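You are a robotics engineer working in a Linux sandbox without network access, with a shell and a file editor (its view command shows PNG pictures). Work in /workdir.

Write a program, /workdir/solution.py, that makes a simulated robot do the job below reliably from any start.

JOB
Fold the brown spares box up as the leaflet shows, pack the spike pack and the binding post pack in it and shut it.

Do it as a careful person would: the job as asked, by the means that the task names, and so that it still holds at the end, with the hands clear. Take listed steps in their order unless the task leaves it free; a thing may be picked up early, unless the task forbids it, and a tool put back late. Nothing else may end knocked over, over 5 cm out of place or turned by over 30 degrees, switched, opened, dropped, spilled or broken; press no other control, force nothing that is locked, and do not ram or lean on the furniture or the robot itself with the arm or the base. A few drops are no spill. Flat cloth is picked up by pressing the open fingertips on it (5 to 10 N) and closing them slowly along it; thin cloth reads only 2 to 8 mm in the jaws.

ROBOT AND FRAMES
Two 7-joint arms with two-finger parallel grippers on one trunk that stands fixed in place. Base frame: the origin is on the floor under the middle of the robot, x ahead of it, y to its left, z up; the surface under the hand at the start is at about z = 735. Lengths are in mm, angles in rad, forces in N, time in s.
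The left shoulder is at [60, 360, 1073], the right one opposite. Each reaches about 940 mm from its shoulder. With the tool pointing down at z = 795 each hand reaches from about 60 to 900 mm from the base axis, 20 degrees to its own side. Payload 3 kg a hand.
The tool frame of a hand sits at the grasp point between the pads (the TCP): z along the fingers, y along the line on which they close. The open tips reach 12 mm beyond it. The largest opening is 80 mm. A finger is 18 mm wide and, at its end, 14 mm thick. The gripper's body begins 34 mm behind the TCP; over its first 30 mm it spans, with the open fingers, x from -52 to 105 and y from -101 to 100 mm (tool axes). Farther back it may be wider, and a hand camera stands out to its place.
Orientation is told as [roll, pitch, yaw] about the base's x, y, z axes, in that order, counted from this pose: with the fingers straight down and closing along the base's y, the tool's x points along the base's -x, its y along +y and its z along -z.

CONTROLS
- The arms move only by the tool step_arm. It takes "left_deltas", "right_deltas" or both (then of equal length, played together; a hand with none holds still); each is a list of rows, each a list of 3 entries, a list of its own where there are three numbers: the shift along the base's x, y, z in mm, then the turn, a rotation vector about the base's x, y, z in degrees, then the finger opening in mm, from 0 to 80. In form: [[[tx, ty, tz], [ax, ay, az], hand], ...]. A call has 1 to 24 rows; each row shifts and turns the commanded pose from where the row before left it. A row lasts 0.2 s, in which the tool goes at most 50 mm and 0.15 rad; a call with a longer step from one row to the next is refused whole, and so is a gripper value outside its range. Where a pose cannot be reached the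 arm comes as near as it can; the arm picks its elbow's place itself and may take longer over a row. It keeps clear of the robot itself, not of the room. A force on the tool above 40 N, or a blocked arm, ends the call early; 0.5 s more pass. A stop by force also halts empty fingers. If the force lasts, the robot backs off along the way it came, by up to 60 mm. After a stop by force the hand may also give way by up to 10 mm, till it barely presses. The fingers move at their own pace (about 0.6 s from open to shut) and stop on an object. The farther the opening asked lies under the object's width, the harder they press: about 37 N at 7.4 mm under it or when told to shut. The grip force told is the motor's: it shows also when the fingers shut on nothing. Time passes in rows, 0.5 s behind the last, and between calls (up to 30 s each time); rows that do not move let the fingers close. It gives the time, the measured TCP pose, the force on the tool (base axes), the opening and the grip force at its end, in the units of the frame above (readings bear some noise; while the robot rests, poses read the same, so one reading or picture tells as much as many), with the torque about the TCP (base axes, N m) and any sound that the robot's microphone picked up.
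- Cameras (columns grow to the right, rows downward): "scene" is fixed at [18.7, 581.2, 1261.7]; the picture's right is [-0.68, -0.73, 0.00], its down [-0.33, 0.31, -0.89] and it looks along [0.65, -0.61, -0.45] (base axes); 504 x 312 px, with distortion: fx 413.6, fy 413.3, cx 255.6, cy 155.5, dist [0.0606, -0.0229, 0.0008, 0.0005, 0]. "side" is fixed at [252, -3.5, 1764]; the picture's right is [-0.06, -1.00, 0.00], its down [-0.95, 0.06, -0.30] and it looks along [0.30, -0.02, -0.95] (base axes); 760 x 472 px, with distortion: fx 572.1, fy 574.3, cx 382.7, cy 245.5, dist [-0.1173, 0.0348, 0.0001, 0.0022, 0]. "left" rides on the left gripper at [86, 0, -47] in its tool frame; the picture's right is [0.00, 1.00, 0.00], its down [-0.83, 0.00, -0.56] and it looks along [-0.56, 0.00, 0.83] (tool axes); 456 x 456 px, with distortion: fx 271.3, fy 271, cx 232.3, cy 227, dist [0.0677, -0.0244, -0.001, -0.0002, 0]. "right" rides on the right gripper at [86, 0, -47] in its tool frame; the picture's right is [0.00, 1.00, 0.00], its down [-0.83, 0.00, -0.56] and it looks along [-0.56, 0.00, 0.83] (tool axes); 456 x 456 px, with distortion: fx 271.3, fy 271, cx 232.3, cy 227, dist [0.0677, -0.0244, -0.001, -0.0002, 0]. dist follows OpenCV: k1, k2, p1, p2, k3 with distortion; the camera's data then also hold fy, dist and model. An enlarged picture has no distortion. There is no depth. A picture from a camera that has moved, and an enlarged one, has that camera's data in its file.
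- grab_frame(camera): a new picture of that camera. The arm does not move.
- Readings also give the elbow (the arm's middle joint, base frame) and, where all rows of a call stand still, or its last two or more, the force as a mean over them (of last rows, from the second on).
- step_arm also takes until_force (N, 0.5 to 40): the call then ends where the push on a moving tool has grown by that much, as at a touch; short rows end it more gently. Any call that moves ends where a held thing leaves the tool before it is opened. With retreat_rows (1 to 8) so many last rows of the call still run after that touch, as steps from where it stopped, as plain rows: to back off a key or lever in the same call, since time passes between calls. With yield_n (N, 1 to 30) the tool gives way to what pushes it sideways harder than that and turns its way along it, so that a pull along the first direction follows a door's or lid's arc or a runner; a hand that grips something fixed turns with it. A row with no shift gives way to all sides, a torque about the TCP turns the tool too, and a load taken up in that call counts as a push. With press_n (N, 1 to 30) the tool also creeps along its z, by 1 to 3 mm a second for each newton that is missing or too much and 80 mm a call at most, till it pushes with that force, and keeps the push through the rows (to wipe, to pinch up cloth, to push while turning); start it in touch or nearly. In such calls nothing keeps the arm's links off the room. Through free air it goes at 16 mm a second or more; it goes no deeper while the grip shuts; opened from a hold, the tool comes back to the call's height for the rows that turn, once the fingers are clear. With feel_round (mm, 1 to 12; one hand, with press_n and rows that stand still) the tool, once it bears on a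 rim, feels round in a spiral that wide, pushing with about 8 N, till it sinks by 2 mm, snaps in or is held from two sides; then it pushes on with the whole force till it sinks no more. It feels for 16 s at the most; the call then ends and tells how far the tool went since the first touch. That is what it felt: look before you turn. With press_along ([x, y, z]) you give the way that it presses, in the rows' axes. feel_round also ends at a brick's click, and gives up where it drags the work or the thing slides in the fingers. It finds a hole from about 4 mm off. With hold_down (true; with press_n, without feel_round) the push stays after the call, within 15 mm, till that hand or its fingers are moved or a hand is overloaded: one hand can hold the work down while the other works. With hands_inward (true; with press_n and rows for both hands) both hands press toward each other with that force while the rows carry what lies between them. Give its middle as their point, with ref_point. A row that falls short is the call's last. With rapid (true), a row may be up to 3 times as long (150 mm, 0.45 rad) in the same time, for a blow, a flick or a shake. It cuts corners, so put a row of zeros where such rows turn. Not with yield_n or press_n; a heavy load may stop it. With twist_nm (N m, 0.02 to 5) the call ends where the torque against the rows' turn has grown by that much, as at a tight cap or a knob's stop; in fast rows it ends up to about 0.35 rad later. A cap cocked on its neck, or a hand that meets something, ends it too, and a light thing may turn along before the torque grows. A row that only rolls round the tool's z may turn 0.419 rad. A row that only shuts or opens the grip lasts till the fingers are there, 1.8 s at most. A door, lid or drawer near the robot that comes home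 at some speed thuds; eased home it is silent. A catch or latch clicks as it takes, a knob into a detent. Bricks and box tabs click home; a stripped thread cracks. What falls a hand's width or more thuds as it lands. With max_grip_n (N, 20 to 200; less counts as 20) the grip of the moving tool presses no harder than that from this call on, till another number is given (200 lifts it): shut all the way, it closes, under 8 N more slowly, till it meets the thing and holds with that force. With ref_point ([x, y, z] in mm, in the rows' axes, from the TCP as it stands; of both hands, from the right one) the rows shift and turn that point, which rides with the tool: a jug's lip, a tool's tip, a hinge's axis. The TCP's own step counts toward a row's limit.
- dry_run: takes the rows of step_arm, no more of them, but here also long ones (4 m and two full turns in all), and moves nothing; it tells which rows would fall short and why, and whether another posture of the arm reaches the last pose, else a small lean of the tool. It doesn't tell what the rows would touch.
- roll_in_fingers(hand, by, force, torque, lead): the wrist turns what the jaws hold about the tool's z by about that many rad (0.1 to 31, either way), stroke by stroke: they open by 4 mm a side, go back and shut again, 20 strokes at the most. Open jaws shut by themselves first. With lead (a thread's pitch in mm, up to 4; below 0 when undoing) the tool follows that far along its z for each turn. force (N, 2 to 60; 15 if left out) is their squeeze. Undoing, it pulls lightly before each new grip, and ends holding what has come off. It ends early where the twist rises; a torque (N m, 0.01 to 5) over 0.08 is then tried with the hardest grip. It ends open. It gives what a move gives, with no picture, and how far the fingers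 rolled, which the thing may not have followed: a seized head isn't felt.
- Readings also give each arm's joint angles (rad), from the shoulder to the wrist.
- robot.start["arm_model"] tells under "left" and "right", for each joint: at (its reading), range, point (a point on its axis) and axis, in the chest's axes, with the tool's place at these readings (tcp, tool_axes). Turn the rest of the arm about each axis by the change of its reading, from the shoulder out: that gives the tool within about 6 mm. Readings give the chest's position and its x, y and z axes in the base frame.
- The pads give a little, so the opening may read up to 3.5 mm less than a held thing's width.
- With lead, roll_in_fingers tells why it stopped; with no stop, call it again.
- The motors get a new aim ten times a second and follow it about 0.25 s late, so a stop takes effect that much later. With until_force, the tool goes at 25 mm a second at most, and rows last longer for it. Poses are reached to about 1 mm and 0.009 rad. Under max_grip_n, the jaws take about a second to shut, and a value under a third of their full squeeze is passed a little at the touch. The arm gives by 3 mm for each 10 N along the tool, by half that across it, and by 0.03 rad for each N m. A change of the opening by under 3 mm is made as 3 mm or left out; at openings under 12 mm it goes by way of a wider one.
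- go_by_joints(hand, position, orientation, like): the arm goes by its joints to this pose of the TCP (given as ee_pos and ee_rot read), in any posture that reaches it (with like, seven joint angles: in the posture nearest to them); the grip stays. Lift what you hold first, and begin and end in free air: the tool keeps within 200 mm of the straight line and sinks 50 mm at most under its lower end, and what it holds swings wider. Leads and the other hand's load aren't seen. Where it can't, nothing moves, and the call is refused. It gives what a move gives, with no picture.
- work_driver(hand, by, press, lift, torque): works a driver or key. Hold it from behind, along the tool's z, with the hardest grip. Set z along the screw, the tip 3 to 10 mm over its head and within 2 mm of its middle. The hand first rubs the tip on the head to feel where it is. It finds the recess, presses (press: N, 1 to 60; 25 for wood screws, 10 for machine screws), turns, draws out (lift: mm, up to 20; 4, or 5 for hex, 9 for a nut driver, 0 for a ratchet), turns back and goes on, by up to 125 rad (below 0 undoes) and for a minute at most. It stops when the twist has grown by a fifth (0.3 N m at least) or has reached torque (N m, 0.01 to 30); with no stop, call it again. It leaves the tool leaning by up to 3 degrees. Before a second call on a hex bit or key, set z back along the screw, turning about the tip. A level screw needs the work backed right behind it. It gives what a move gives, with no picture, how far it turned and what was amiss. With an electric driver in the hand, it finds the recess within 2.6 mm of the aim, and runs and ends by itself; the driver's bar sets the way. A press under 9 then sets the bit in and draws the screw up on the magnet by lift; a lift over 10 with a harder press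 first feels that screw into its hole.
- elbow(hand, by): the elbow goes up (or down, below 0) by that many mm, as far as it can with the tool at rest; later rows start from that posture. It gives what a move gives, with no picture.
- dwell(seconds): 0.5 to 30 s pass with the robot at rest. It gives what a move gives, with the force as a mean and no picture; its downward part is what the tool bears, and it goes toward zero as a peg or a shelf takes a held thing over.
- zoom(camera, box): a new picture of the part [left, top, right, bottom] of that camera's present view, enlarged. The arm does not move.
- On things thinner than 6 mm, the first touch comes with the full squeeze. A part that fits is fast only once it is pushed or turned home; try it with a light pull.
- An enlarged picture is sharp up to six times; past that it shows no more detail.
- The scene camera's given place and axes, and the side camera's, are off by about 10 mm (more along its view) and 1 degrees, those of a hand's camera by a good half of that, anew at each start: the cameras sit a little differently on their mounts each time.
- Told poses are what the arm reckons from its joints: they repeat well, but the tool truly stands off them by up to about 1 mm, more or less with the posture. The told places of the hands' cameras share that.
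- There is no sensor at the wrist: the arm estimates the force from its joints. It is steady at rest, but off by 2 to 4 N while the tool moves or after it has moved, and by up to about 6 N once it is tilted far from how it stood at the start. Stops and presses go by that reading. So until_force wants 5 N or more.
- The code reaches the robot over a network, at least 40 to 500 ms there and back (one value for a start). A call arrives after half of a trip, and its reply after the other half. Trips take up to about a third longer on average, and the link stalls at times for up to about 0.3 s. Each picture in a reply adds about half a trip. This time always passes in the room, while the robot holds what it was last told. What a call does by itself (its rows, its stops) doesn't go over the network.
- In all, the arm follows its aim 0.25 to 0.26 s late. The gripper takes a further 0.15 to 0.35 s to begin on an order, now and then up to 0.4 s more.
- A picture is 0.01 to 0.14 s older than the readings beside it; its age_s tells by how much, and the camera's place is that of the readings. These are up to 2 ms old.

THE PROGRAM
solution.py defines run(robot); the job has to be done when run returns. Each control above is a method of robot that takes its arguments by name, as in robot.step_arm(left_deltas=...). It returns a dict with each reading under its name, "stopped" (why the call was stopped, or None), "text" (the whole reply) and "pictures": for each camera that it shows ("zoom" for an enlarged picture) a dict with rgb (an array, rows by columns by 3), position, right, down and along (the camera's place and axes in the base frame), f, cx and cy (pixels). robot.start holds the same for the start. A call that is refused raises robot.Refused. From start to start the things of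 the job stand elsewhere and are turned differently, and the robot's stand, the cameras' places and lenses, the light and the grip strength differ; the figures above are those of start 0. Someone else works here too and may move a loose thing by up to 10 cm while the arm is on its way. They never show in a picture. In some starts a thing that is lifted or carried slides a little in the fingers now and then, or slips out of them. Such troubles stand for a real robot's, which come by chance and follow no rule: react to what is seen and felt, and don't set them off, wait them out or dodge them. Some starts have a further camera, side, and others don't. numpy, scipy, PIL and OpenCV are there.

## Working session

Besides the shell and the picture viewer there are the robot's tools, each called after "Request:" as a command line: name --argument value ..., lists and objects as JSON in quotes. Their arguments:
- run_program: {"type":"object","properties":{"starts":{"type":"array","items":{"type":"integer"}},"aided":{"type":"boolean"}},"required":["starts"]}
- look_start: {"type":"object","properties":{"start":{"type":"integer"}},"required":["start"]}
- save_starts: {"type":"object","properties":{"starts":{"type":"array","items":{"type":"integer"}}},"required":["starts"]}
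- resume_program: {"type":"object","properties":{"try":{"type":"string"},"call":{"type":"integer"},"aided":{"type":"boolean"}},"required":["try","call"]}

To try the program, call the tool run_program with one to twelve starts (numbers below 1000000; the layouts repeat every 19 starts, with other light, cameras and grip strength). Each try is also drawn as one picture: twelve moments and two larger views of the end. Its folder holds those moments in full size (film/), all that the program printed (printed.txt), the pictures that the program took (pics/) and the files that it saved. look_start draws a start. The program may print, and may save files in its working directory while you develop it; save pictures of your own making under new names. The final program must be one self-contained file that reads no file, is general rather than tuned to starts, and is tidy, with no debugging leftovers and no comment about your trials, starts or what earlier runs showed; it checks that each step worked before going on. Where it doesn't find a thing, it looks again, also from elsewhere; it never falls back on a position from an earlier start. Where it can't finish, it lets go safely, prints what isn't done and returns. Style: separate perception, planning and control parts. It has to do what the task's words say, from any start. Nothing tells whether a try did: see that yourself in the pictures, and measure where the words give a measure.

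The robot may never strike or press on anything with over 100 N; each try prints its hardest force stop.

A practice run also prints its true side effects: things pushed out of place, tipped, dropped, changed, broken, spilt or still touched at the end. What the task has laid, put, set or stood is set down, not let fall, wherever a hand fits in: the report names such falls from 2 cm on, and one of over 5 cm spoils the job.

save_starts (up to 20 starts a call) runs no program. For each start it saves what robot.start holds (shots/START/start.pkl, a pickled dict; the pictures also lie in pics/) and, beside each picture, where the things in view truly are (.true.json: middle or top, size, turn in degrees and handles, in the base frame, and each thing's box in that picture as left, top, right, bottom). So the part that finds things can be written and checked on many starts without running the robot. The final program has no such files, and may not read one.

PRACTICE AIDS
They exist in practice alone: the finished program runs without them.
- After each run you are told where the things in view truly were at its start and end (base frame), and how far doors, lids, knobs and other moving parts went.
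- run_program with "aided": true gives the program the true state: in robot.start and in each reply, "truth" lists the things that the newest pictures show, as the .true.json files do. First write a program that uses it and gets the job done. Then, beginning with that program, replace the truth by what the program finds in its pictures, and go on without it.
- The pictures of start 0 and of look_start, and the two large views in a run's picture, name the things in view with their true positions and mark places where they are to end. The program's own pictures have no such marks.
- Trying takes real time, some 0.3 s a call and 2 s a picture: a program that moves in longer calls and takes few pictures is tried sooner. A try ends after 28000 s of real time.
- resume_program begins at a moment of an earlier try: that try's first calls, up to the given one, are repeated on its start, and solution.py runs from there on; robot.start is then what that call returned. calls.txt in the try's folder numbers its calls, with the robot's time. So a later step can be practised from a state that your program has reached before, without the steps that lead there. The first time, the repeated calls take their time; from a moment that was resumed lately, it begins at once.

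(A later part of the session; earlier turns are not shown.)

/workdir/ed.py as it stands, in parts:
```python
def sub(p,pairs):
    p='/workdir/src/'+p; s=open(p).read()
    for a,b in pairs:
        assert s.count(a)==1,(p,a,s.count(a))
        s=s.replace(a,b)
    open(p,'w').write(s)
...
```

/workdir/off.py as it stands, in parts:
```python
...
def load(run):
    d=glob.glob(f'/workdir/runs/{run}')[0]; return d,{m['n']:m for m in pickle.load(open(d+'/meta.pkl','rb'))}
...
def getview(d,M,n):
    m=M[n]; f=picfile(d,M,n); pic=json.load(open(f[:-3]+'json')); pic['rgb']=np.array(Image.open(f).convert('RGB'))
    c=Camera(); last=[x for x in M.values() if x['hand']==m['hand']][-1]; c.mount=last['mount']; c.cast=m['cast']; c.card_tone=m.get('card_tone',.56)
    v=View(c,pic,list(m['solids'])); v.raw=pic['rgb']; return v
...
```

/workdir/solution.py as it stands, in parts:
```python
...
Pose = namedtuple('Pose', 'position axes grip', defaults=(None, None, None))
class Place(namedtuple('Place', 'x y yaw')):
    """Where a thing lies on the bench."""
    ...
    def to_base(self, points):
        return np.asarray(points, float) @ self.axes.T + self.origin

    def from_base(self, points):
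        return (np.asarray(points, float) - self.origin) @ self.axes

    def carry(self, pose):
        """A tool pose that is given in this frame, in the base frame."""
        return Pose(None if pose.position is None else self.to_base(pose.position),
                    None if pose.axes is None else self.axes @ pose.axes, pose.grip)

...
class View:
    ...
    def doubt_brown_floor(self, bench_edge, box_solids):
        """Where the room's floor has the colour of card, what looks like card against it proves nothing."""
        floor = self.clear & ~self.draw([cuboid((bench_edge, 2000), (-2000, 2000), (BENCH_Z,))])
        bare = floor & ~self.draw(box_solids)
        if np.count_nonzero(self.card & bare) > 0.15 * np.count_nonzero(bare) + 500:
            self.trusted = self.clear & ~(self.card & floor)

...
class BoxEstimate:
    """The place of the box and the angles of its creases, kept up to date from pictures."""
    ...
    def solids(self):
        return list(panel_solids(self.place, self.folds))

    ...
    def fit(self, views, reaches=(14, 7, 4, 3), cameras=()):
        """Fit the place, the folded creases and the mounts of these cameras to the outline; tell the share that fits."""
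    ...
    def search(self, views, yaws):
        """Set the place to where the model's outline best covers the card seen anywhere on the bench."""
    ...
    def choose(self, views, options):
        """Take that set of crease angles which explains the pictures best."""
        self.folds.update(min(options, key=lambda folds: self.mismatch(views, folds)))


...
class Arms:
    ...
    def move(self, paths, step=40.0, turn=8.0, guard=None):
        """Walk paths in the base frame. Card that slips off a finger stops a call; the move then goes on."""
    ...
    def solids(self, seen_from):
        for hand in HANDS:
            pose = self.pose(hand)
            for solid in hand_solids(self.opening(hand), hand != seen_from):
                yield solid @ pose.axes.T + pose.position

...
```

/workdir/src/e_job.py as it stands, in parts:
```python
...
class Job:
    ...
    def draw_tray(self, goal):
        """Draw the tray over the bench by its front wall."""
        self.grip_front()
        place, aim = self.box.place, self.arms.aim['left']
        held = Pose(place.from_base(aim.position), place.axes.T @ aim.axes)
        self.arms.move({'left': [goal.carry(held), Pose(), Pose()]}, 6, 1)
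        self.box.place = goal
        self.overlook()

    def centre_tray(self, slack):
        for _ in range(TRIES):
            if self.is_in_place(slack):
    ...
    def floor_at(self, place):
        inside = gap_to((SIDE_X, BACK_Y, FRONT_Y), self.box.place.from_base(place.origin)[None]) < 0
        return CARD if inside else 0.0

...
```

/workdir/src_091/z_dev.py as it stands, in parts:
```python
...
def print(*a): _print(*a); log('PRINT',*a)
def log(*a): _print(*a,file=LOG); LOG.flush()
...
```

```bash
cd /workdir; python3 - <<'E'
from ed import *
sub('e_job.py',[('''        """Draw the tray over the bench by its front wall."""''','''        """Draw the tray, with what lies in it, over the bench by its front wall."""'''),
('''        self.arms.move({'left': [goal.carry(held), Pose(), Pose()]}, 6, 1)
        self.box.place = goal
''','''        self.arms.move({'left': [goal.carry(held), Pose(), Pose()]}, 6, 1)
        for name, lying in self.packs.items():
            if self.floor_at(lying):
                self.packs[name] = Place(*goal.to_base(place.from_base(lying.origin))[:2], lying.yaw + goal.yaw - place.yaw)
        self.box.place = goal
''')])
E
python3 build.py final; python3 -m pyflakes solution.py 2>&1 | head; awk 'length>125' solution.py | wc -l
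python3 - <<'E'
from off import *
d,M=load('091_start412')
v=getview(d,M,151); m=M[151]
b=BoxEstimate(); b.place=Place(*m['place']); b.folds=dict(m['folds']); b.doubt=dict(m['doubt'])
import re
edge=float(re.search(r'edge ([\d.]+)',open(d+'/log.txt').read())[1])
v.doubt_brown_floor(edge,b.solids()); b.choose([v],[{'near front ear':a} for a in (86,-40,-20,0,20)]); print(b.folds['near front ear'],b.fit([v]))
E
cp -r src src_092; cp solution.py final_092.py
```

```text
python3.13: No module named pyflakes
0
86 0.7625570776255708
```

Request:
run_program --starts '[500,501,502,503,504,505,506,507,508,509,510,511]' --aided false

```text
start 500: the program ran to its end; ended at 778 s after 383 calls; force stops 0; side effects: none; picture: runs/092_start500/film.png
truly, at the start (base frame, mm): brown spares box middle [590.0, -136.0, 736.0], turned 179.0 degrees; spike pack middle [610.0, 122.0, 746.0], turned -73.0 degrees; brown spares box inside top [590.0, -137.0, 738.0], turned 179.0 degrees; binding post pack middle [762.0, 206.0, 746.0], turned 168.0 degrees; brown spares box back wall middle [588.0, -248.0, 736.0], turned to -0.0 degrees (shut 90.0, open 0.0); brown spares box left side middle [707.0, -138.0, 736.0], turned to 0.0 degrees (shut 90.0, open 0.0); brown spares box left back ear middle [705.0, -249.0, 736.0], turned to 0.0 degrees (shut 90.0, open 0.0); brown spares box right side middle [472.0, -134.0, 736.0], turned to -0.0 degrees (shut 90.0, open 0.0); brown spares box right back ear middle [471.0, -246.0, 736.0], turned to 0.0 degrees (shut 90.0, open 0.0); brown spares box front wall middle [591.0, -23.0, 736.0], turned to -0.0 degrees (shut 90.0, open 0.0); brown spares box lid middle [586.0, -355.0, 736.0], turned to 0.0 degrees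 (shut 90.0, open 0.0); brown spares box wall top middle [592.0, 5.0, 736.0], turned to -0.0 degrees (shut 90.0, open 0.0); brown spares box left front ear middle [708.0, -25.0, 736.0], turned to -0.0 degrees (shut 90.0, open 0.0); brown spares box left lid wing middle [693.0, -360.0, 736.0], turned to 0.0 degrees (shut 90.0, open 0.0); oak diffuser block middle [630.0, 525.0, 780.0], turned -90.0 degrees; brown spares box right front ear middle [474.0, -21.0, 736.0], turned to -0.0 degrees (shut 90.0, open 0.0)
truly, at the end (base frame, mm): brown spares box middle [583.0, -60.0, 736.0], turned 179.0 degrees; spike pack middle [615.0, -44.0, 749.0], turned -92.0 degrees; brown spares box inside top [582.0, -62.0, 738.0], turned 179.0 degrees; binding post pack middle [551.0, -91.0, 749.0], turned 89.0 degrees; brown spares box right front ear middle [522.0, 25.0, 762.0], turned to 89.6 degrees (shut 90.0, open 0.0); brown spares box wall top middle [584.0, 23.0, 788.0], turned to 87.2 degrees (shut 90.0, open 0.0); brown spares box right side middle [491.0, -58.0, 762.0], turned to 90.3 degrees (shut 90.0, open 0.0); brown spares box right lid wing middle [495.0, -63.0, 764.0], turned to 88.4 degrees (shut 90.0, open 0.0); brown spares box front wall middle [584.0, 27.0, 762.0], turned to 89.4 degrees (shut 90.0, open 0.0); brown spares box inner wall middle [584.0, 20.0, 763.0], turned to 92.0 degrees (shut 90.0, open 0.0); brown spares box lid flap middle [584.0, 15.0, 760.0], turned to 85.1 degrees (shut 90.0, open 0.0); brown spares box lid middle [582.0, -67.0, 784.0], turned to 94.6 degrees (shut 90.0, open 0.0); brown spares box left front ear middle [647.0, 22.0, 762.0], turned to 89.6 degrees (shut 90.0, open 0.0); brown spares box back wall middle [581.0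, -148.0, 762.0], turned to 87.7 degrees (shut 90.0, open 0.0); brown spares box left lid wing middle [668.0, -67.0, 764.0], turned to 93.9 degrees (shut 90.0, open 0.0); brown spares box left side middle [674.0, -62.0, 762.0], turned to 90.0 degrees (shut 90.0, open 0.0)
truly, parts that move: brown spares box back wall turns from 90 (shut) to 0 (open) degrees: -0 at the start, -0.6 to 91.1 on the way, 87.7 at the end; brown spares box left side turns from 90 (shut) to 0 (open) degrees: 0 at the start, 0 to 155.4 on the way, 90 at the end; brown spares box left back ear turns from 90 (shut) to 0 (open) degrees: 0 at the start, -54.2 to 150.3 on the way, 89.5 at the end; brown spares box right side turns from 90 (shut) to 0 (open) degrees: -0 at the start, -0.1 to 159.8 on the way, 90.3 at the end; brown spares box right back ear turns from 90 (shut) to 0 (open) degrees: 0 at the start, -70.1 to 147.9 on the way, 89.5 at the end; brown spares box front wall turns from 90 (shut) to 0 (open) degrees: -0 at the start, -0.1 to 90.6 on the way, 89.4 at the end; brown spares box lid turns from 90 (shut) to 0 (open) degrees: 0 at the start, -1.2 to 94.6 on the way, 94.6 at the end; brown spares box wall top turns from 90 (shut) to 0 (open) degrees: -0 at the start, -0.4 to 98.5 on the way, 87.2 at the end
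The box is folded up, packed and shut.

start 501: the program ran to its end; ended at 913 s after 456 calls; force stops 2, the hardest at 40 N; side effects: none; picture: runs/092_start501/film.png
truly, at the start (base frame, mm): brown spares box middle [565.0, -260.0, 736.0], turned 156.0 degrees; spike pack middle [511.0, 108.0, 746.0], turned -12.0 degrees; brown spares box inside top [564.0, -262.0, 738.0], turned 156.0 degrees; binding post pack middle [592.0, 2.0, 746.0], turned 55.0 degrees; brown spares box back wall middle [519.0, -363.0, 736.0], turned to -0.0 degrees (shut 90.0, open 0.0); brown spares box lid middle [475.0, -461.0, 736.0], turned to 0.0 degrees (shut 90.0, open 0.0); brown spares box right back ear middle [412.0, -315.0, 736.0], turned to 0.0 degrees (shut 90.0, open 0.0); brown spares box left back ear middle [626.0, -410.0, 736.0], turned to 0.0 degrees (shut 90.0, open 0.0); brown spares box right lid wing middle [376.0, -420.0, 736.0], turned to 0.0 degrees (shut 90.0, open 0.0); brown spares box left lid wing middle [572.0, -507.0, 736.0], turned to 0.0 degrees (shut 90.0, open 0.0); brown spares box right side middle [458.0, -213.0, 736.0], turned to 0.0 degrees (shut 90.0, open 0.0); brown spares box left side middle [672.0, -308.0, 736.0], turned to 0.0 degrees (shut 90.0, open 0.0); brown spares box lid flap middle [434.0, -554.0, 736.0], turned to 0.0 degrees (shut 90.0, open 0.0); brown spares box front wall middle [610.0, -158.0, 736.0], turned to -0.0 degrees (shut 90.0, open 0.0); brown spares box right front ear middle [504.0, -110.0, 736.0], turned to -0.0 degrees (shut 90.0, open 0.0); brown spares box wall top middle [622.0, -131.0, 736.0], turned to -0.0 degrees (shut 90.0, open 0.0)
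truly, at the end (base frame, mm): brown spares box middle [546.0, -92.0, 736.0], turned 178.0 degrees; spike pack middle [577.0, -75.0, 749.0], turned -92.0 degrees; brown spares box inside top [546.0, -94.0, 738.0], turned 178.0 degrees; binding post pack middle [512.0, -123.0, 749.0], turned -92.0 degrees; brown spares box right front ear middle [486.0, -6.0, 762.0], turned to 89.6 degrees (shut 90.0, open 0.0); brown spares box right side middle [454.0, -89.0, 762.0], turned to 89.8 degrees (shut 90.0, open 0.0); brown spares box wall top middle [549.0, -9.0, 788.0], turned to 86.6 degrees (shut 90.0, open 0.0); brown spares box right lid wing middle [460.0, -93.0, 765.0], turned to 94.8 degrees (shut 90.0, open 0.0); brown spares box front wall middle [549.0, -5.0, 762.0], turned to 89.4 degrees (shut 90.0, open 0.0); brown spares box inner wall middle [549.0, -12.0, 763.0], turned to 92.6 degrees (shut 90.0, open 0.0); brown spares box lid flap middle [548.0, -17.0, 761.0], turned to 85.4 degrees (shut 90.0, open 0.0); brown spares box lid middle [545.0, -99.0, 785.0], turned to 94.4 degrees (shut 90.0, open 0.0); brown spares box left front ear middle [611.0, -11.0, 762.0], turned to 89.6 degrees (shut 90.0, open 0.0); brown spares box right back ear middle [480.0, -173.0, 762.0], turned to 89.5 degrees (shut 90.0, open 0.0); brown spares box back wall middle [543.0, -180.0, 762.0], turned to 87.7 degrees (shut 90.0, open 0.0); brown spares box left lid wing middle [630.0, -99.0, 765.0], turned to 96.6 degrees (shut 90.0, open 0.0)
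truly, parts that move: brown spares box back wall turns from 90 (shut) to 0 (open) degrees: -0 at the start, -1.1 to 91.2 on the way, 87.7 at the end; brown spares box lid turns from 90 (shut) to 0 (open) degrees: 0 at the start, -2 to 94.4 on the way, 94.4 at the end; brown spares box right back ear turns from 90 (shut) to 0 (open) degrees: 0 at the start, -68.9 to 148.3 on the way, 89.5 at the end; brown spares box left back ear turns from 90 (shut) to 0 (open) degrees: 0 at the start, -68.3 to 151 on the way, 89.5 at the end; brown spares box right lid wing turns from 90 (shut) to 0 (open) degrees: 0 at the start, 0 to 162 on the way, 94.8 at the end; brown spares box left lid wing turns from 90 (shut) to 0 (open) degrees: 0 at the start, 0 to 162.7 on the way, 96.6 at the end; brown spares box right side turns from 90 (shut) to 0 (open) degrees: 0 at the start, 0 to 159.4 on the way, 89.8 at the end; brown spares box left side turns from 90 (shut) to 0 (open) degrees: 0 at the start, 0 to 159.6 on the way, 89.9 at the end
folding the far side: stopped in row 1 (left hand): the force on the tool passed its limit at 40 N (the readings are from after the stop); the commanded pose is now the measured one
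folding the flap: stopped in row 4 (left hand): the force on the tool passed its limit at 40 N (the readings are from after the stop); the commanded pose is now the measured one
The box is folded up, packed and shut.

start 502: the program ran to its end; ended at 1035 s after 436 calls; force stops 0; side effects: none; picture: runs/092_start502/film.png
truly, at the start (base frame, mm): brown spares box middle [570.0, -54.0, 736.0], turned -169.0 degrees; spike pack middle [701.0, 182.0, 746.0], turned -140.0 degrees; brown spares box inside top [570.0, -56.0, 738.0], turned -169.0 degrees; binding post pack middle [613.0, 308.0, 746.0], turned -113.0 degrees; brown spares box back wall middle [591.0, -164.0, 736.0], turned to -0.0 degrees (shut 90.0, open 0.0); brown spares box right back ear middle [475.0, -185.0, 736.0], turned to 0.0 degrees (shut 90.0, open 0.0); brown spares box lid middle [610.0, -269.0, 736.0], turned to 0.0 degrees (shut 90.0, open 0.0); brown spares box right lid wing middle [506.0, -292.0, 736.0], turned to 0.0 degrees (shut 90.0, open 0.0); oak diffuser block middle [580.0, 495.0, 760.0], turned -85.0 degrees; brown spares box left back ear middle [705.0, -142.0, 736.0], turned to 0.0 degrees (shut 90.0, open 0.0); brown spares box right side middle [455.0, -75.0, 736.0], turned to 0.0 degrees (shut 90.0, open 0.0); brown spares box left lid wing middle [716.0, -253.0, 736.0], turned to 0.0 degrees (shut 90.0, open 0.0); brown spares box inner wall middle [539.0, 113.0, 736.0], turned to -0.0 degrees (shut 90.0, open 0.0); brown spares box left side middle [685.0, -32.0, 736.0], turned to 0.0 degrees (shut 90.0, open 0.0); brown spares box lid flap middle [629.0, -370.0, 736.0], turned to 0.0 degrees (shut 90.0, open 0.0); brown spares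 box wall top middle [544.0, 85.0, 736.0], turned to -0.0 degrees (shut 90.0, open 0.0)
truly, at the end (base frame, mm): brown spares box middle [594.0, -41.0, 736.0], turned 179.0 degrees; spike pack middle [626.0, -24.0, 749.0], turned 88.0 degrees; brown spares box inside top [593.0, -43.0, 738.0], turned 179.0 degrees; binding post pack middle [562.0, -74.0, 749.0], turned -91.0 degrees; brown spares box right front ear middle [533.0, 44.0, 762.0], turned to 89.6 degrees (shut 90.0, open 0.0); brown spares box wall top middle [596.0, 42.0, 788.0], turned to 87.3 degrees (shut 90.0, open 0.0); brown spares box right side middle [502.0, -39.0, 762.0], turned to 89.8 degrees (shut 90.0, open 0.0); brown spares box right lid wing middle [508.0, -44.0, 765.0], turned to 94.8 degrees (shut 90.0, open 0.0); brown spares box front wall middle [596.0, 46.0, 762.0], turned to 89.4 degrees (shut 90.0, open 0.0); brown spares box inner wall middle [596.0, 38.0, 763.0], turned to 91.9 degrees (shut 90.0, open 0.0); brown spares box lid flap middle [595.0, 34.0, 761.0], turned to 85.4 degrees (shut 90.0, open 0.0); brown spares box lid middle [593.0, -48.0, 785.0], turned to 94.4 degrees (shut 90.0, open 0.0); brown spares box left front ear middle [658.0, 41.0, 762.0], turned to 89.6 degrees (shut 90.0, open 0.0); brown spares box right back ear middle [528.0, -123.0, 762.0], turned to 89.5 degrees (shut 90.0, open 0.0); brown spares box back wall middle [591.0, -129.0, 762.0], turned to 87.7 degrees (shut 90.0, open 0.0); brown spares box left lid wing middle [681.0, -48.0, 765.0], turned to 88.1 degrees (shut 90.0, open 0.0)
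truly, parts that move: brown spares box back wall turns from 90 (shut) to 0 (open) degrees: -0 at the start, -0.6 to 91.2 on the way, 87.7 at the end; brown spares box right back ear turns from 90 (shut) to 0 (open) degrees: 0 at the start, -68.4 to 149.7 on the way, 89.5 at the end; brown spares box lid turns from 90 (shut) to 0 (open) degrees: 0 at the start, -1.1 to 94.4 on the way, 94.4 at the end; brown spares box right lid wing turns from 90 (shut) to 0 (open) degrees: 0 at the start, 0 to 165.6 on the way, 94.8 at the end; brown spares box left back ear turns from 90 (shut) to 0 (open) degrees: 0 at the start, -50.4 to 149.5 on the way, 89.5 at the end; brown spares box right side turns from 90 (shut) to 0 (open) degrees: 0 at the start, 0 to 159.3 on the way, 89.8 at the end; brown spares box left lid wing turns from 90 (shut) to 0 (open) degrees: 0 at the start, 0 to 160.2 on the way, 88.1 at the end; brown spares box inner wall turns from 90 (shut) to 0 (open) degrees: -0 at the start, -1.6 to 109.1 on the way, 91.9 at the end
The box is folded up, packed and shut.

start 503: the program ran to its end; ended at 860 s after 390 calls; force stops 0; side effects: none; picture: runs/092_start503/film.png
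truly, at the start (base frame, mm): brown spares box middle [495.0, -193.0, 736.0], turned -169.0 degrees; spike pack middle [636.0, 62.0, 746.0], turned -97.0 degrees; brown spares box inside top [496.0, -195.0, 738.0], turned -169.0 degrees; binding post pack middle [552.0, 175.0, 746.0], turned 32.0 degrees; leaflet middle [861.0, 0.0, 868.0], turned 90.0 degrees; brown spares box lid middle [536.0, -409.0, 736.0], turned to 0.0 degrees (shut 90.0, open 0.0); brown spares box left lid wing middle [641.0, -393.0, 736.0], turned to 0.0 degrees (shut 90.0, open 0.0); brown spares box back wall middle [516.0, -304.0, 736.0], turned to -0.0 degrees (shut 90.0, open 0.0); brown spares box left front ear middle [590.0, -61.0, 736.0], turned to -0.0 degrees (shut 90.0, open 0.0); cherry diffuser block middle [655.0, 395.0, 775.0], turned -86.0 degrees; brown spares box left back ear middle [631.0, -282.0, 736.0], turned to 0.0 degrees (shut 90.0, open 0.0); brown spares box lid flap middle [554.0, -510.0, 736.0], turned to 0.0 degrees (shut 90.0, open 0.0); brown spares box right lid wing middle [431.0, -432.0, 736.0], turned to 0.0 degrees (shut 90.0, open 0.0); brown spares box right back ear middle [401.0, -325.0, 736.0], turned to 0.0 degrees (shut 90.0, open 0.0); brown spares box inner wall middle [464.0, -27.0, 736.0], turned to -0.0 degrees (shut 90.0, open 0.0); leaflet middle [858.0, -454.0, 868.0], turned -95.0 degrees
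truly, at the end (base frame, mm): brown spares box middle [541.0, -96.0, 736.0], turned 179.0 degrees; spike pack middle [573.0, -78.0, 749.0], turned -91.0 degrees; brown spares box inside top [541.0, -98.0, 738.0], turned 179.0 degrees; binding post pack middle [510.0, -127.0, 749.0], turned -91.0 degrees; brown spares box right front ear middle [481.0, -12.0, 762.0], turned to 89.6 degrees (shut 90.0, open 0.0); brown spares box wall top middle [543.0, -13.0, 788.0], turned to 88.4 degrees (shut 90.0, open 0.0); brown spares box right side middle [450.0, -95.0, 762.0], turned to 90.0 degrees (shut 90.0, open 0.0); brown spares box right lid wing middle [457.0, -99.0, 764.0], turned to 97.6 degrees (shut 90.0, open 0.0); brown spares box front wall middle [543.0, -10.0, 762.0], turned to 89.4 degrees (shut 90.0, open 0.0); brown spares box inner wall middle [543.0, -17.0, 763.0], turned to 90.8 degrees (shut 90.0, open 0.0); brown spares box lid flap middle [543.0, -21.0, 760.0], turned to 85.1 degrees (shut 90.0, open 0.0); brown spares box lid middle [541.0, -104.0, 784.0], turned to 94.6 degrees (shut 90.0, open 0.0); brown spares box left front ear middle [605.0, -14.0, 762.0], turned to 89.6 degrees (shut 90.0, open 0.0); brown spares box back wall middle [540.0, -184.0, 762.0], turned to 87.7 degrees (shut 90.0, open 0.0); brown spares box left lid wing middle [626.0, -103.0, 764.0], turned to 95.9 degrees (shut 90.0, open 0.0); brown spares box left side middle [633.0, -98.0, 762.0], turned to 90.1 degrees (shut 90.0, open 0.0)
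truly, parts that move: brown spares box lid turns from 90 (shut) to 0 (open) degrees: 0 at the start, -0.9 to 94.6 on the way, 94.6 at the end; brown spares box left lid wing turns from 90 (shut) to 0 (open) degrees: 0 at the start, 0 to 164.7 on the way, 95.9 at the end; brown spares box back wall turns from 90 (shut) to 0 (open) degrees: -0 at the start, -0.9 to 91.2 on the way, 87.7 at the end; brown spares box left front ear turns from 90 (shut) to 0 (open) degrees: -0 at the start, -59.5 to 144.5 on the way, 89.6 at the end; brown spares box left back ear turns from 90 (shut) to 0 (open) degrees: 0 at the start, -59.8 to 151.6 on the way, 89.5 at the end; brown spares box lid flap turns from 90 (shut) to 0 (open) degrees: 0 at the start, 0 to 112.6 on the way, 85.1 at the end; brown spares box right lid wing turns from 90 (shut) to 0 (open) degrees: 0 at the start, 0 to 166.3 on the way, 97.6 at the end; brown spares box right back ear turns from 90 (shut) to 0 (open) degrees: 0 at the start, -71 to 149.4 on the way, 89.5 at the end
The box is folded up, packed and shut.

start 504: the program ran to its end; ended at 918 s after 412 calls; force stops 0; side effects: none; picture: runs/092_start504/film.png
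truly, at the start (base frame, mm): brown spares box middle [515.0, -132.0, 736.0], turned -168.0 degrees; spike pack middle [601.0, 86.0, 746.0], turned 172.0 degrees; brown spares box inside top [515.0, -134.0, 738.0], turned -168.0 degrees; binding post pack middle [544.0, 173.0, 746.0], turned -165.0 degrees; brown spares box left lid wing middle [664.0, -329.0, 736.0], turned to 0.0 degrees (shut 90.0, open 0.0); brown spares box left back ear middle [652.0, -218.0, 736.0], turned to 0.0 degrees (shut 90.0, open 0.0); oak diffuser block middle [530.0, 395.0, 760.0], turned -85.0 degrees; brown spares box lid middle [558.0, -347.0, 736.0], turned to 0.0 degrees (shut 90.0, open 0.0); brown spares box back wall middle [537.0, -242.0, 736.0], turned to -0.0 degrees (shut 90.0, open 0.0); cherry diffuser block middle [655.0, 395.0, 775.0], turned -86.0 degrees; brown spares box inner wall middle [481.0, 34.0, 736.0], turned to -0.0 degrees (shut 90.0, open 0.0); brown spares box left side middle [629.0, -109.0, 736.0], turned to 0.0 degrees (shut 90.0, open 0.0); brown spares box lid flap middle [579.0, -447.0, 736.0], turned to 0.0 degrees (shut 90.0, open 0.0); oak diffuser block middle [530.0, 475.0, 780.0], turned -90.0 degrees; brown spares box wall top middle [486.0, 6.0, 736.0], turned to -0.0 degrees (shut 90.0, open 0.0); brown spares box right lid wing middle [455.0, -372.0, 736.0], turned to 0.0 degrees (shut 90.0, open 0.0)
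truly, at the end (base frame, mm): brown spares box middle [543.0, -97.0, 736.0], turned 179.0 degrees; spike pack middle [575.0, -77.0, 749.0], turned 89.0 degrees; brown spares box inside top [543.0, -99.0, 738.0], turned 179.0 degrees; binding post pack middle [511.0, -128.0, 749.0], turned 89.0 degrees; brown spares box right front ear middle [481.0, -13.0, 762.0], turned to 89.6 degrees (shut 90.0, open 0.0); brown spares box wall top middle [544.0, -13.0, 788.0], turned to 87.4 degrees (shut 90.0, open 0.0); brown spares box right side middle [451.0, -96.0, 762.0], turned to 90.1 degrees (shut 90.0, open 0.0); brown spares box right lid wing middle [456.0, -100.0, 765.0], turned to 92.2 degrees (shut 90.0, open 0.0); brown spares box front wall middle [544.0, -10.0, 762.0], turned to 89.4 degrees (shut 90.0, open 0.0); brown spares box inner wall middle [543.0, -17.0, 763.0], turned to 91.8 degrees (shut 90.0, open 0.0); brown spares box lid flap middle [543.0, -22.0, 761.0], turned to 85.4 degrees (shut 90.0, open 0.0); brown spares box lid middle [543.0, -104.0, 785.0], turned to 94.4 degrees (shut 90.0, open 0.0); brown spares box left front ear middle [606.0, -14.0, 762.0], turned to 89.6 degrees (shut 90.0, open 0.0); brown spares box right back ear middle [479.0, -180.0, 762.0], turned to 89.5 degrees (shut 90.0, open 0.0); brown spares box back wall middle [542.0, -184.0, 762.0], turned to 87.6 degrees (shut 90.0, open 0.0); brown spares box left lid wing middle [629.0, -102.0, 765.0], turned to 92.0 degrees (shut 90.0, open 0.0)
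truly, parts that move: brown spares box left lid wing turns from 90 (shut) to 0 (open) degrees: 0 at the start, 0 to 161.7 on the way, 92 at the end; brown spares box left back ear turns from 90 (shut) to 0 (open) degrees: 0 at the start, -45.6 to 150.4 on the way, 89.5 at the end; brown spares box lid turns from 90 (shut) to 0 (open) degrees: 0 at the start, -1.1 to 94.4 on the way, 94.4 at the end; brown spares box back wall turns from 90 (shut) to 0 (open) degrees: -0 at the start, -0.6 to 91.2 on the way, 87.6 at the end; brown spares box inner wall turns from 90 (shut) to 0 (open) degrees: -0 at the start, -0.2 to 110.1 on the way, 91.8 at the end; brown spares box left side turns from 90 (shut) to 0 (open) degrees: 0 at the start, 0 to 152.8 on the way, 89.9 at the end; brown spares box lid flap turns from 90 (shut) to 0 (open) degrees: 0 at the start, 0 to 114.1 on the way, 85.4 at the end; brown spares box wall top turns from 90 (shut) to 0 (open) degrees: -0 at the start, -0.4 to 98.3 on the way, 87.4 at the end
The box is folded up, packed and shut.

start 505: the program ran to its end; ended at 854 s after 388 calls; force stops 0; side effects: none; picture: runs/092_start505/film.png
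truly, at the start (base frame, mm): brown spares box middle [625.0, -142.0, 736.0], turned 165.0 degrees; spike pack middle [806.0, 79.0, 746.0], turned 94.0 degrees; brown spares box inside top [625.0, -143.0, 738.0], turned 165.0 degrees; binding post pack middle [793.0, 228.0, 746.0], turned 111.0 degrees; oak diffuser block middle [630.0, 395.0, 760.0], turned -85.0 degrees; brown spares box back wall middle [596.0, -250.0, 736.0], turned to -0.0 degrees (shut 90.0, open 0.0); oak diffuser block middle [630.0, 475.0, 780.0], turned -90.0 degrees; brown spares box left back ear middle [710.0, -280.0, 736.0], turned to 0.0 degrees (shut 90.0, open 0.0); brown spares box lid middle [569.0, -354.0, 736.0], turned to 0.0 degrees (shut 90.0, open 0.0); brown spares box left lid wing middle [672.0, -384.0, 736.0], turned to 0.0 degrees (shut 90.0, open 0.0); cherry diffuser block middle [755.0, 395.0, 775.0], turned -86.0 degrees; brown spares box right back ear middle [483.0, -220.0, 736.0], turned to 0.0 degrees (shut 90.0, open 0.0); brown spares box left side middle [738.0, -171.0, 736.0], turned to 0.0 degrees (shut 90.0, open 0.0); brown spares box right lid wing middle [465.0, -330.0, 736.0], turned to 0.0 degrees (shut 90.0, open 0.0); brown spares box lid flap middle [543.0, -453.0, 736.0], turned to 0.0 degrees (shut 90.0, open 0.0); brown spares box right side middle [512.0, -112.0, 736.0], turned to 0.0 degrees (shut 90.0, open 0.0)
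truly, at the end (base frame, mm): brown spares box middle [584.0, -62.0, 736.0], turned 179.0 degrees; spike pack middle [617.0, -43.0, 749.0], turned 90.0 degrees; brown spares box inside top [584.0, -63.0, 738.0], turned 179.0 degrees; binding post pack middle [554.0, -93.0, 749.0], turned 89.0 degrees; brown spares box right front ear middle [523.0, 23.0, 762.0], turned to 89.6 degrees (shut 90.0, open 0.0); brown spares box wall top middle [585.0, 22.0, 788.0], turned to 86.8 degrees (shut 90.0, open 0.0); brown spares box right side middle [493.0, -60.0, 762.0], turned to 90.1 degrees (shut 90.0, open 0.0); brown spares box right lid wing middle [499.0, -65.0, 764.0], turned to 95.5 degrees (shut 90.0, open 0.0); brown spares box front wall middle [585.0, 25.0, 762.0], turned to 89.4 degrees (shut 90.0, open 0.0); brown spares box inner wall middle [585.0, 18.0, 763.0], turned to 92.4 degrees (shut 90.0, open 0.0); brown spares box lid flap middle [585.0, 13.0, 760.0], turned to 85.1 degrees (shut 90.0, open 0.0); brown spares box lid middle [584.0, -69.0, 784.0], turned to 94.6 degrees (shut 90.0, open 0.0); brown spares box left front ear middle [648.0, 21.0, 762.0], turned to 89.6 degrees (shut 90.0, open 0.0); brown spares box right back ear middle [520.0, -144.0, 762.0], turned to 89.5 degrees (shut 90.0, open 0.0); brown spares box back wall middle [583.0, -149.0, 762.0], turned to 87.7 degrees (shut 90.0, open 0.0); brown spares box left lid wing middle [669.0, -67.0, 764.0], turned to 96.5 degrees (shut 90.0, open 0.0)
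truly, parts that move: brown spares box back wall turns from 90 (shut) to 0 (open) degrees: -0 at the start, -0.7 to 91.2 on the way, 87.7 at the end; brown spares box left back ear turns from 90 (shut) to 0 (open) degrees: 0 at the start, -49.5 to 147.4 on the way, 89.5 at the end; brown spares box lid turns from 90 (shut) to 0 (open) degrees: 0 at the start, -1.1 to 94.6 on the way, 94.6 at the end; brown spares box left lid wing turns from 90 (shut) to 0 (open) degrees: 0 at the start, 0 to 162.8 on the way, 96.5 at the end; brown spares box right back ear turns from 90 (shut) to 0 (open) degrees: 0 at the start, -69.3 to 149.4 on the way, 89.5 at the end; brown spares box left side turns from 90 (shut) to 0 (open) degrees: 0 at the start, 0 to 154 on the way, 90.1 at the end; brown spares box right lid wing turns from 90 (shut) to 0 (open) degrees: 0 at the start, 0 to 165.1 on the way, 95.5 at the end; brown spares box lid flap turns from 90 (shut) to 0 (open) degrees: 0 at the start, 0 to 114.4 on the way, 85.1 at the end
The box is folded up, packed and shut.

start 506: the program ran to its end; ended at 830 s after 399 calls; force stops 0; side effects: none; picture: runs/092_start506/film.png
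truly, at the start (base frame, mm): brown spares box middle [679.0, -163.0, 736.0], turned 157.0 degrees; spike pack middle [742.0, 171.0, 746.0], turned -82.0 degrees; brown spares box inside top [678.0, -165.0, 738.0], turned 157.0 degrees; binding post pack middle [599.0, 105.0, 746.0], turned -49.0 degrees; brown spares box lid middle [595.0, -366.0, 736.0], turned to 0.0 degrees (shut 90.0, open 0.0); brown spares box back wall middle [636.0, -267.0, 736.0], turned to -0.0 degrees (shut 90.0, open 0.0); brown spares box left lid wing middle [692.0, -410.0, 736.0], turned to 0.0 degrees (shut 90.0, open 0.0); brown spares box right lid wing middle [495.0, -328.0, 736.0], turned to 0.0 degrees (shut 90.0, open 0.0); brown spares box lid flap middle [556.0, -460.0, 736.0], turned to 0.0 degrees (shut 90.0, open 0.0); brown spares box left back ear middle [744.0, -311.0, 736.0], turned to 0.0 degrees (shut 90.0, open 0.0); brown spares box right back ear middle [528.0, -222.0, 736.0], turned to 0.0 degrees (shut 90.0, open 0.0); brown spares box left side middle [787.0, -208.0, 736.0], turned to 0.0 degrees (shut 90.0, open 0.0); brown spares box right front ear middle [614.0, -14.0, 736.0], turned to -0.0 degrees (shut 90.0, open 0.0); brown spares box right side middle [571.0, -118.0, 736.0], turned to 0.0 degrees (shut 90.0, open 0.0); oak diffuser block middle [630.0, 395.0, 760.0], turned -85.0 degrees; brown spares box inner wall middle [744.0, -6.0, 736.0], turned to -0.0 degrees (shut 90.0, open 0.0)
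truly, at the end (base frame, mm): brown spares box middle [584.0, -60.0, 736.0], turned 178.0 degrees; spike pack middle [618.0, -42.0, 749.0], turned -92.0 degrees; brown spares box inside top [584.0, -61.0, 738.0], turned 178.0 degrees; binding post pack middle [553.0, -90.0, 749.0], turned -91.0 degrees; brown spares box right front ear middle [525.0, 26.0, 762.0], turned to 89.6 degrees (shut 90.0, open 0.0); brown spares box wall top middle [587.0, 24.0, 788.0], turned to 86.4 degrees (shut 90.0, open 0.0); brown spares box right side middle [493.0, -57.0, 762.0], turned to 89.8 degrees (shut 90.0, open 0.0); brown spares box right lid wing middle [500.0, -61.0, 765.0], turned to 97.5 degrees (shut 90.0, open 0.0); brown spares box front wall middle [587.0, 27.0, 762.0], turned to 89.5 degrees (shut 90.0, open 0.0); brown spares box inner wall middle [587.0, 20.0, 763.0], turned to 92.8 degrees (shut 90.0, open 0.0); brown spares box lid flap middle [587.0, 15.0, 761.0], turned to 85.4 degrees (shut 90.0, open 0.0); brown spares box lid middle [584.0, -67.0, 785.0], turned to 94.3 degrees (shut 90.0, open 0.0); brown spares box left front ear middle [649.0, 22.0, 762.0], turned to 89.6 degrees (shut 90.0, open 0.0); brown spares box right back ear middle [519.0, -141.0, 762.0], turned to 89.5 degrees (shut 90.0, open 0.0); brown spares box back wall middle [582.0, -147.0, 762.0], turned to 87.7 degrees (shut 90.0, open 0.0); brown spares box left lid wing middle [670.0, -67.0, 765.0], turned to 92.2 degrees (shut 90.0, open 0.0)
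truly, parts that move: brown spares box lid turns from 90 (shut) to 0 (open) degrees: 0 at the start, -1 to 94.3 on the way, 94.3 at the end; brown spares box back wall turns from 90 (shut) to 0 (open) degrees: -0 at the start, -0.8 to 91.3 on the way, 87.7 at the end; brown spares box left lid wing turns from 90 (shut) to 0 (open) degrees: 0 at the start, 0 to 164.5 on the way, 92.2 at the end; brown spares box right lid wing turns from 90 (shut) to 0 (open) degrees: 0 at the start, 0 to 165.9 on the way, 97.5 at the end; brown spares box lid flap turns from 90 (shut) to 0 (open) degrees: 0 at the start, 0 to 113.1 on the way, 85.4 at the end; brown spares box left back ear turns from 90 (shut) to 0 (open) degrees: 0 at the start, -63.4 to 151.6 on the way, 89.5 at the end; brown spares box right back ear turns from 90 (shut) to 0 (open) degrees: 0 at the start, -72.1 to 150.3 on the way, 89.5 at the end; brown spares box left side turns from 90 (shut) to 0 (open) degrees: 0 at the start, 0 to 158.2 on the way, 89.9 at the end
The box is folded up, packed and shut.

start 507: the program ran to its end; ended at 816 s after 408 calls; force stops 0; side effects: none; picture: runs/092_start507/film.png
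truly, at the start (base frame, mm): brown spares box middle [591.0, -16.0, 736.0], turned -176.0 degrees; spike pack middle [731.0, 188.0, 746.0], turned 151.0 degrees; brown spares box inside top [591.0, -17.0, 738.0], turned -176.0 degrees; binding post pack middle [606.0, 299.0, 746.0], turned 28.0 degrees; oak diffuser block middle [630.0, 495.0, 760.0], turned -85.0 degrees; brown spares box left back ear middle [715.0, -120.0, 736.0], turned to 0.0 degrees (shut 90.0, open 0.0); brown spares box back wall middle [598.0, -128.0, 736.0], turned to -0.0 degrees (shut 90.0, open 0.0); brown spares box left side middle [708.0, -8.0, 736.0], turned to 0.0 degrees (shut 90.0, open 0.0); brown spares box inner wall middle [580.0, 154.0, 736.0], turned to -0.0 degrees (shut 90.0, open 0.0); brown spares box left lid wing middle [712.0, -231.0, 736.0], turned to 0.0 degrees (shut 90.0, open 0.0); oak diffuser block middle [630.0, 575.0, 780.0], turned -90.0 degrees; brown spares box lid middle [605.0, -234.0, 736.0], turned to 0.0 degrees (shut 90.0, open 0.0); brown spares box wall top middle [582.0, 125.0, 736.0], turned to -0.0 degrees (shut 90.0, open 0.0); brown spares box right front ear middle [467.0, 89.0, 736.0], turned to -0.0 degrees (shut 90.0, open 0.0); brown spares box front wall middle [584.0, 96.0, 736.0], turned to -0.0 degrees (shut 90.0, open 0.0); brown spares box right back ear middle [481.0, -134.0, 736.0], turned to 0.0 degrees (shut 90.0, open 0.0)
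truly, at the end (base frame, mm): brown spares box middle [585.0, -6.0, 736.0], turned 179.0 degrees; spike pack middle [618.0, 15.0, 749.0], turned 89.0 degrees; brown spares box inside top [585.0, -7.0, 738.0], turned 179.0 degrees; binding post pack middle [555.0, -37.0, 749.0], turned -91.0 degrees; brown spares box right front ear middle [524.0, 79.0, 762.0], turned to 89.6 degrees (shut 90.0, open 0.0); brown spares box wall top middle [587.0, 78.0, 788.0], turned to 87.9 degrees (shut 90.0, open 0.0); brown spares box right side middle [494.0, -4.0, 762.0], turned to 90.1 degrees (shut 90.0, open 0.0); brown spares box right lid wing middle [497.0, -8.0, 764.0], turned to 88.1 degrees (shut 90.0, open 0.0); brown spares box front wall middle [587.0, 81.0, 762.0], turned to 89.4 degrees (shut 90.0, open 0.0); brown spares box inner wall middle [586.0, 74.0, 763.0], turned to 91.3 degrees (shut 90.0, open 0.0); brown spares box lid flap middle [586.0, 70.0, 760.0], turned to 86.2 degrees (shut 90.0, open 0.0); brown spares box lid middle [585.0, -12.0, 784.0], turned to 93.7 degrees (shut 90.0, open 0.0); brown spares box left front ear middle [649.0, 77.0, 762.0], turned to 89.6 degrees (shut 90.0, open 0.0); brown spares box right back ear middle [521.0, -88.0, 762.0], turned to 89.5 degrees (shut 90.0, open 0.0); brown spares box back wall middle [584.0, -93.0, 762.0], turned to 88.6 degrees (shut 90.0, open 0.0); brown spares box left lid wing middle [673.0, -11.0, 764.0], turned to 88.4 degrees (shut 90.0, open 0.0)
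truly, parts that move: brown spares box left back ear turns from 90 (shut) to 0 (open) degrees: 0 at the start, -35.2 to 148.6 on the way, 89.5 at the end; brown spares box back wall turns from 90 (shut) to 0 (open) degrees: -0 at the start, -0.6 to 91.2 on the way, 88.6 at the end; brown spares box left side turns from 90 (shut) to 0 (open) degrees: 0 at the start, 0 to 150 on the way, 89.6 at the end; brown spares box inner wall turns from 90 (shut) to 0 (open) degrees: -0 at the start, -1.6 to 109 on the way, 91.3 at the end; brown spares box left lid wing turns from 90 (shut) to 0 (open) degrees: 0 at the start, 0 to 159.9 on the way, 88.4 at the end; brown spares box lid turns from 90 (shut) to 0 (open) degrees: 0 at the start, -1.2 to 93.7 on the way, 93.7 at the end; brown spares box wall top turns from 90 (shut) to 0 (open) degrees: -0 at the start, -0.4 to 98 on the way, 87.9 at the end; brown spares box right front ear turns from 90 (shut) to 0 (open) degrees: -0 at the start, -71.8 to 144.5 on the way, 89.6 at the end
The box is folded up, packed and shut.

start 508: the program ran to its end; ended at 900 s after 471 calls; force stops 0; side effects: none; picture: runs/092_start508/film.png
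truly, at the start (base frame, mm): brown spares box middle [582.0, -217.0, 736.0], turned -175.0 degrees; spike pack middle [630.0, 85.0, 746.0], turned -44.0 degrees; brown spares box inside top [582.0, -218.0, 738.0], turned -175.0 degrees; binding post pack middle [519.0, 104.0, 746.0], turned 141.0 degrees; brown spares box right side middle [465.0, -227.0, 736.0], turned to 0.0 degrees (shut 90.0, open 0.0); brown spares box right back ear middle [475.0, -339.0, 736.0], turned to 0.0 degrees (shut 90.0, open 0.0); brown spares box back wall middle [592.0, -329.0, 736.0], turned to -0.0 degrees (shut 90.0, open 0.0); brown spares box right front ear middle [455.0, -115.0, 736.0], turned to -0.0 degrees (shut 90.0, open 0.0); oak diffuser block middle [580.0, 345.0, 760.0], turned -85.0 degrees; brown spares box front wall middle [572.0, -105.0, 736.0], turned to -0.0 degrees (shut 90.0, open 0.0); cherry diffuser block middle [705.0, 345.0, 775.0], turned -86.0 degrees; brown spares box wall top middle [569.0, -76.0, 736.0], turned to -0.0 degrees (shut 90.0, open 0.0); oak diffuser block middle [580.0, 425.0, 780.0], turned -90.0 degrees; brown spares box left side middle [698.0, -206.0, 736.0], turned to 0.0 degrees (shut 90.0, open 0.0); brown spares box inner wall middle [567.0, -48.0, 736.0], turned to -0.0 degrees (shut 90.0, open 0.0); brown spares box right lid wing middle [495.0, -448.0, 736.0], turned to 0.0 degrees (shut 90.0, open 0.0)
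truly, at the end (base frame, mm): brown spares box middle [591.0, -54.0, 736.0], turned 178.0 degrees; spike pack middle [623.0, -37.0, 749.0], turned -92.0 degrees; brown spares box inside top [591.0, -56.0, 738.0], turned 178.0 degrees; binding post pack middle [559.0, -86.0, 749.0], turned 88.0 degrees; brown spares box right front ear middle [531.0, 31.0, 762.0], turned to 89.6 degrees (shut 90.0, open 0.0); brown spares box wall top middle [594.0, 29.0, 788.0], turned to 85.8 degrees (shut 90.0, open 0.0); brown spares box right side middle [500.0, -51.0, 762.0], turned to 89.9 degrees (shut 90.0, open 0.0); brown spares box right lid wing middle [506.0, -56.0, 764.0], turned to 94.9 degrees (shut 90.0, open 0.0); brown spares box front wall middle [594.0, 33.0, 762.0], turned to 89.5 degrees (shut 90.0, open 0.0); brown spares box inner wall middle [594.0, 26.0, 763.0], turned to 93.4 degrees (shut 90.0, open 0.0); brown spares box lid flap middle [593.0, 21.0, 760.0], turned to 85.1 degrees (shut 90.0, open 0.0); brown spares box lid middle [591.0, -61.0, 784.0], turned to 94.6 degrees (shut 90.0, open 0.0); brown spares box left front ear middle [656.0, 28.0, 762.0], turned to 89.6 degrees (shut 90.0, open 0.0); brown spares box right back ear middle [526.0, -136.0, 762.0], turned to 89.5 degrees (shut 90.0, open 0.0); brown spares box back wall middle [589.0, -142.0, 762.0], turned to 87.7 degrees (shut 90.0, open 0.0); brown spares box left lid wing middle [676.0, -61.0, 764.0], turned to 95.2 degrees (shut 90.0, open 0.0)
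truly, parts that move: brown spares box right side turns from 90 (shut) to 0 (open) degrees: 0 at the start, 0 to 160.7 on the way, 89.9 at the end; brown spares box right back ear turns from 90 (shut) to 0 (open) degrees: 0 at the start, -73 to 150.4 on the way, 89.5 at the end; brown spares box back wall turns from 90 (shut) to 0 (open) degrees: -0 at the start, -0.8 to 91.2 on the way, 87.7 at the end; brown spares box right front ear turns from 90 (shut) to 0 (open) degrees: -0 at the start, -72.7 to 146.7 on the way, 89.6 at the end; brown spares box front wall turns from 90 (shut) to 0 (open) degrees: -0 at the start, -0.1 to 90.6 on the way, 89.5 at the end; brown spares box wall top turns from 90 (shut) to 0 (open) degrees: -0 at the start, -0.4 to 98.3 on the way, 85.8 at the end; brown spares box left side turns from 90 (shut) to 0 (open) degrees: 0 at the start, 0 to 152.3 on the way, 89.8 at the end; brown spares box inner wall turns from 90 (shut) to 0 (open) degrees: -0 at the start, -1.4 to 110 on the way, 93.4 at the end
The box is folded up, packed and shut.

start 509: the program ran to its end; ended at 983 s after 418 calls; force stops 0; side effects: none; picture: runs/092_start509/film.png
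truly, at the start (base frame, mm): brown spares box middle [550.0, -196.0, 736.0], turned 175.0 degrees; spike pack middle [649.0, 53.0, 746.0], turned -62.0 degrees; brown spares box inside top [550.0, -198.0, 738.0], turned 175.0 degrees; binding post pack middle [498.0, 145.0, 746.0], turned -2.0 degrees; cherry diffuser block middle [605.0, 395.0, 775.0], turned -86.0 degrees; oak diffuser block middle [480.0, 395.0, 760.0], turned -85.0 degrees; walnut diffuser block middle [605.0, 475.0, 765.0], turned -89.0 degrees; leaflet middle [811.0, 0.0, 868.0], turned 90.0 degrees; brown spares box right back ear middle [423.0, -296.0, 736.0], turned to 0.0 degrees (shut 90.0, open 0.0); oak diffuser block middle [480.0, 475.0, 780.0], turned -90.0 degrees; brown spares box right lid wing middle [423.0, -408.0, 736.0], turned to 0.0 degrees (shut 90.0, open 0.0); diffuser chart middle [789.0, 520.0, 868.0], turned -90.0 degrees; brown spares box back wall middle [539.0, -308.0, 736.0], turned to -0.0 degrees (shut 90.0, open 0.0); brown spares box right side middle [433.0, -185.0, 736.0], turned to 0.0 degrees (shut 90.0, open 0.0); brown spares box inner wall middle [566.0, -27.0, 736.0], turned to -0.0 degrees (shut 90.0, open 0.0); brown spares box lid middle [529.0, -414.0, 736.0], turned to 0.0 degrees (shut 90.0, open 0.0)
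truly, at the end (base frame, mm): brown spares box middle [507.0, -126.0, 736.0], turned 179.0 degrees; spike pack middle [538.0, -106.0, 749.0], turned -91.0 degrees; brown spares box inside top [507.0, -128.0, 738.0], turned 179.0 degrees; binding post pack middle [475.0, -157.0, 749.0], turned -90.0 degrees; brown spares box right front ear middle [445.0, -42.0, 762.0], turned to 89.6 degrees (shut 90.0, open 0.0); brown spares box wall top middle [507.0, -43.0, 788.0], turned to 85.5 degrees (shut 90.0, open 0.0); brown spares box right side middle [415.0, -125.0, 762.0], turned to 90.3 degrees (shut 90.0, open 0.0); brown spares box right lid wing middle [422.0, -130.0, 764.0], turned to 96.9 degrees (shut 90.0, open 0.0); brown spares box front wall middle [508.0, -39.0, 762.0], turned to 89.5 degrees (shut 90.0, open 0.0); brown spares box inner wall middle [507.0, -47.0, 763.0], turned to 93.7 degrees (shut 90.0, open 0.0); brown spares box lid flap middle [507.0, -51.0, 760.0], turned to 85.1 degrees (shut 90.0, open 0.0); brown spares box lid middle [507.0, -133.0, 784.0], turned to 94.6 degrees (shut 90.0, open 0.0); brown spares box left front ear middle [570.0, -43.0, 762.0], turned to 89.6 degrees (shut 90.0, open 0.0); brown spares box right back ear middle [443.0, -209.0, 762.0], turned to 89.5 degrees (shut 90.0, open 0.0); brown spares box back wall middle [506.0, -214.0, 762.0], turned to 87.7 degrees (shut 90.0, open 0.0); brown spares box left lid wing middle [591.0, -132.0, 764.0], turned to 96.2 degrees (shut 90.0, open 0.0)
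truly, parts that move: brown spares box right back ear turns from 90 (shut) to 0 (open) degrees: 0 at the start, -71.1 to 149.8 on the way, 89.5 at the end; brown spares box right lid wing turns from 90 (shut) to 0 (open) degrees: 0 at the start, 0 to 167.5 on the way, 96.9 at the end; brown spares box back wall turns from 90 (shut) to 0 (open) degrees: -0 at the start, -0.8 to 91.3 on the way, 87.7 at the end; brown spares box right side turns from 90 (shut) to 0 (open) degrees: 0 at the start, 0 to 160.1 on the way, 90.3 at the end; brown spares box inner wall turns from 90 (shut) to 0 (open) degrees: -0 at the start, -0.3 to 108.7 on the way, 93.7 at the end; brown spares box lid turns from 90 (shut) to 0 (open) degrees: 0 at the start, -1 to 94.6 on the way, 94.6 at the end; brown spares box right front ear turns from 90 (shut) to 0 (open) degrees: -0 at the start, -70.7 to 145.1 on the way, 89.6 at the end; brown spares box front wall turns from 90 (shut) to 0 (open) degrees: -0 at the start, -0.1 to 90.6 on the way, 89.5 at the end
The box is folded up, packed and shut.

start 510: the program ran to its end; ended at 874 s after 404 calls; force stops 1, the hardest at 40 N; side effects: none; picture: runs/092_start510/film.png
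truly, at the start (base frame, mm): brown spares box middle [587.0, -109.0, 736.0], turned -177.0 degrees; spike pack middle [449.0, 266.0, 746.0], turned 14.0 degrees; brown spares box inside top [587.0, -111.0, 738.0], turned -177.0 degrees; binding post pack middle [653.0, 179.0, 746.0], turned 167.0 degrees; brown spares box left back ear middle [709.0, -215.0, 736.0], turned to 0.0 degrees (shut 90.0, open 0.0); brown spares box back wall middle [592.0, -221.0, 736.0], turned to -0.0 degrees (shut 90.0, open 0.0); brown spares box left side middle [704.0, -104.0, 736.0], turned to 0.0 degrees (shut 90.0, open 0.0); brown spares box left lid wing middle [703.0, -327.0, 736.0], turned to 0.0 degrees (shut 90.0, open 0.0); brown spares box lid middle [597.0, -328.0, 736.0], turned to 0.0 degrees (shut 90.0, open 0.0); leaflet middle [857.0, -363.0, 868.0], turned -92.0 degrees; oak diffuser block middle [530.0, 495.0, 760.0], turned -85.0 degrees; brown spares box right back ear middle [475.0, -226.0, 736.0], turned to 0.0 degrees (shut 90.0, open 0.0); brown spares box inner wall middle [580.0, 61.0, 736.0], turned to -0.0 degrees (shut 90.0, open 0.0); brown spares box right side middle [470.0, -114.0, 736.0], turned to 0.0 degrees (shut 90.0, open 0.0); brown spares box left front ear middle [699.0, 9.0, 736.0], turned to -0.0 degrees (shut 90.0, open 0.0); brown spares box front wall middle [582.0, 3.0, 736.0], turned to -0.0 degrees (shut 90.0, open 0.0)
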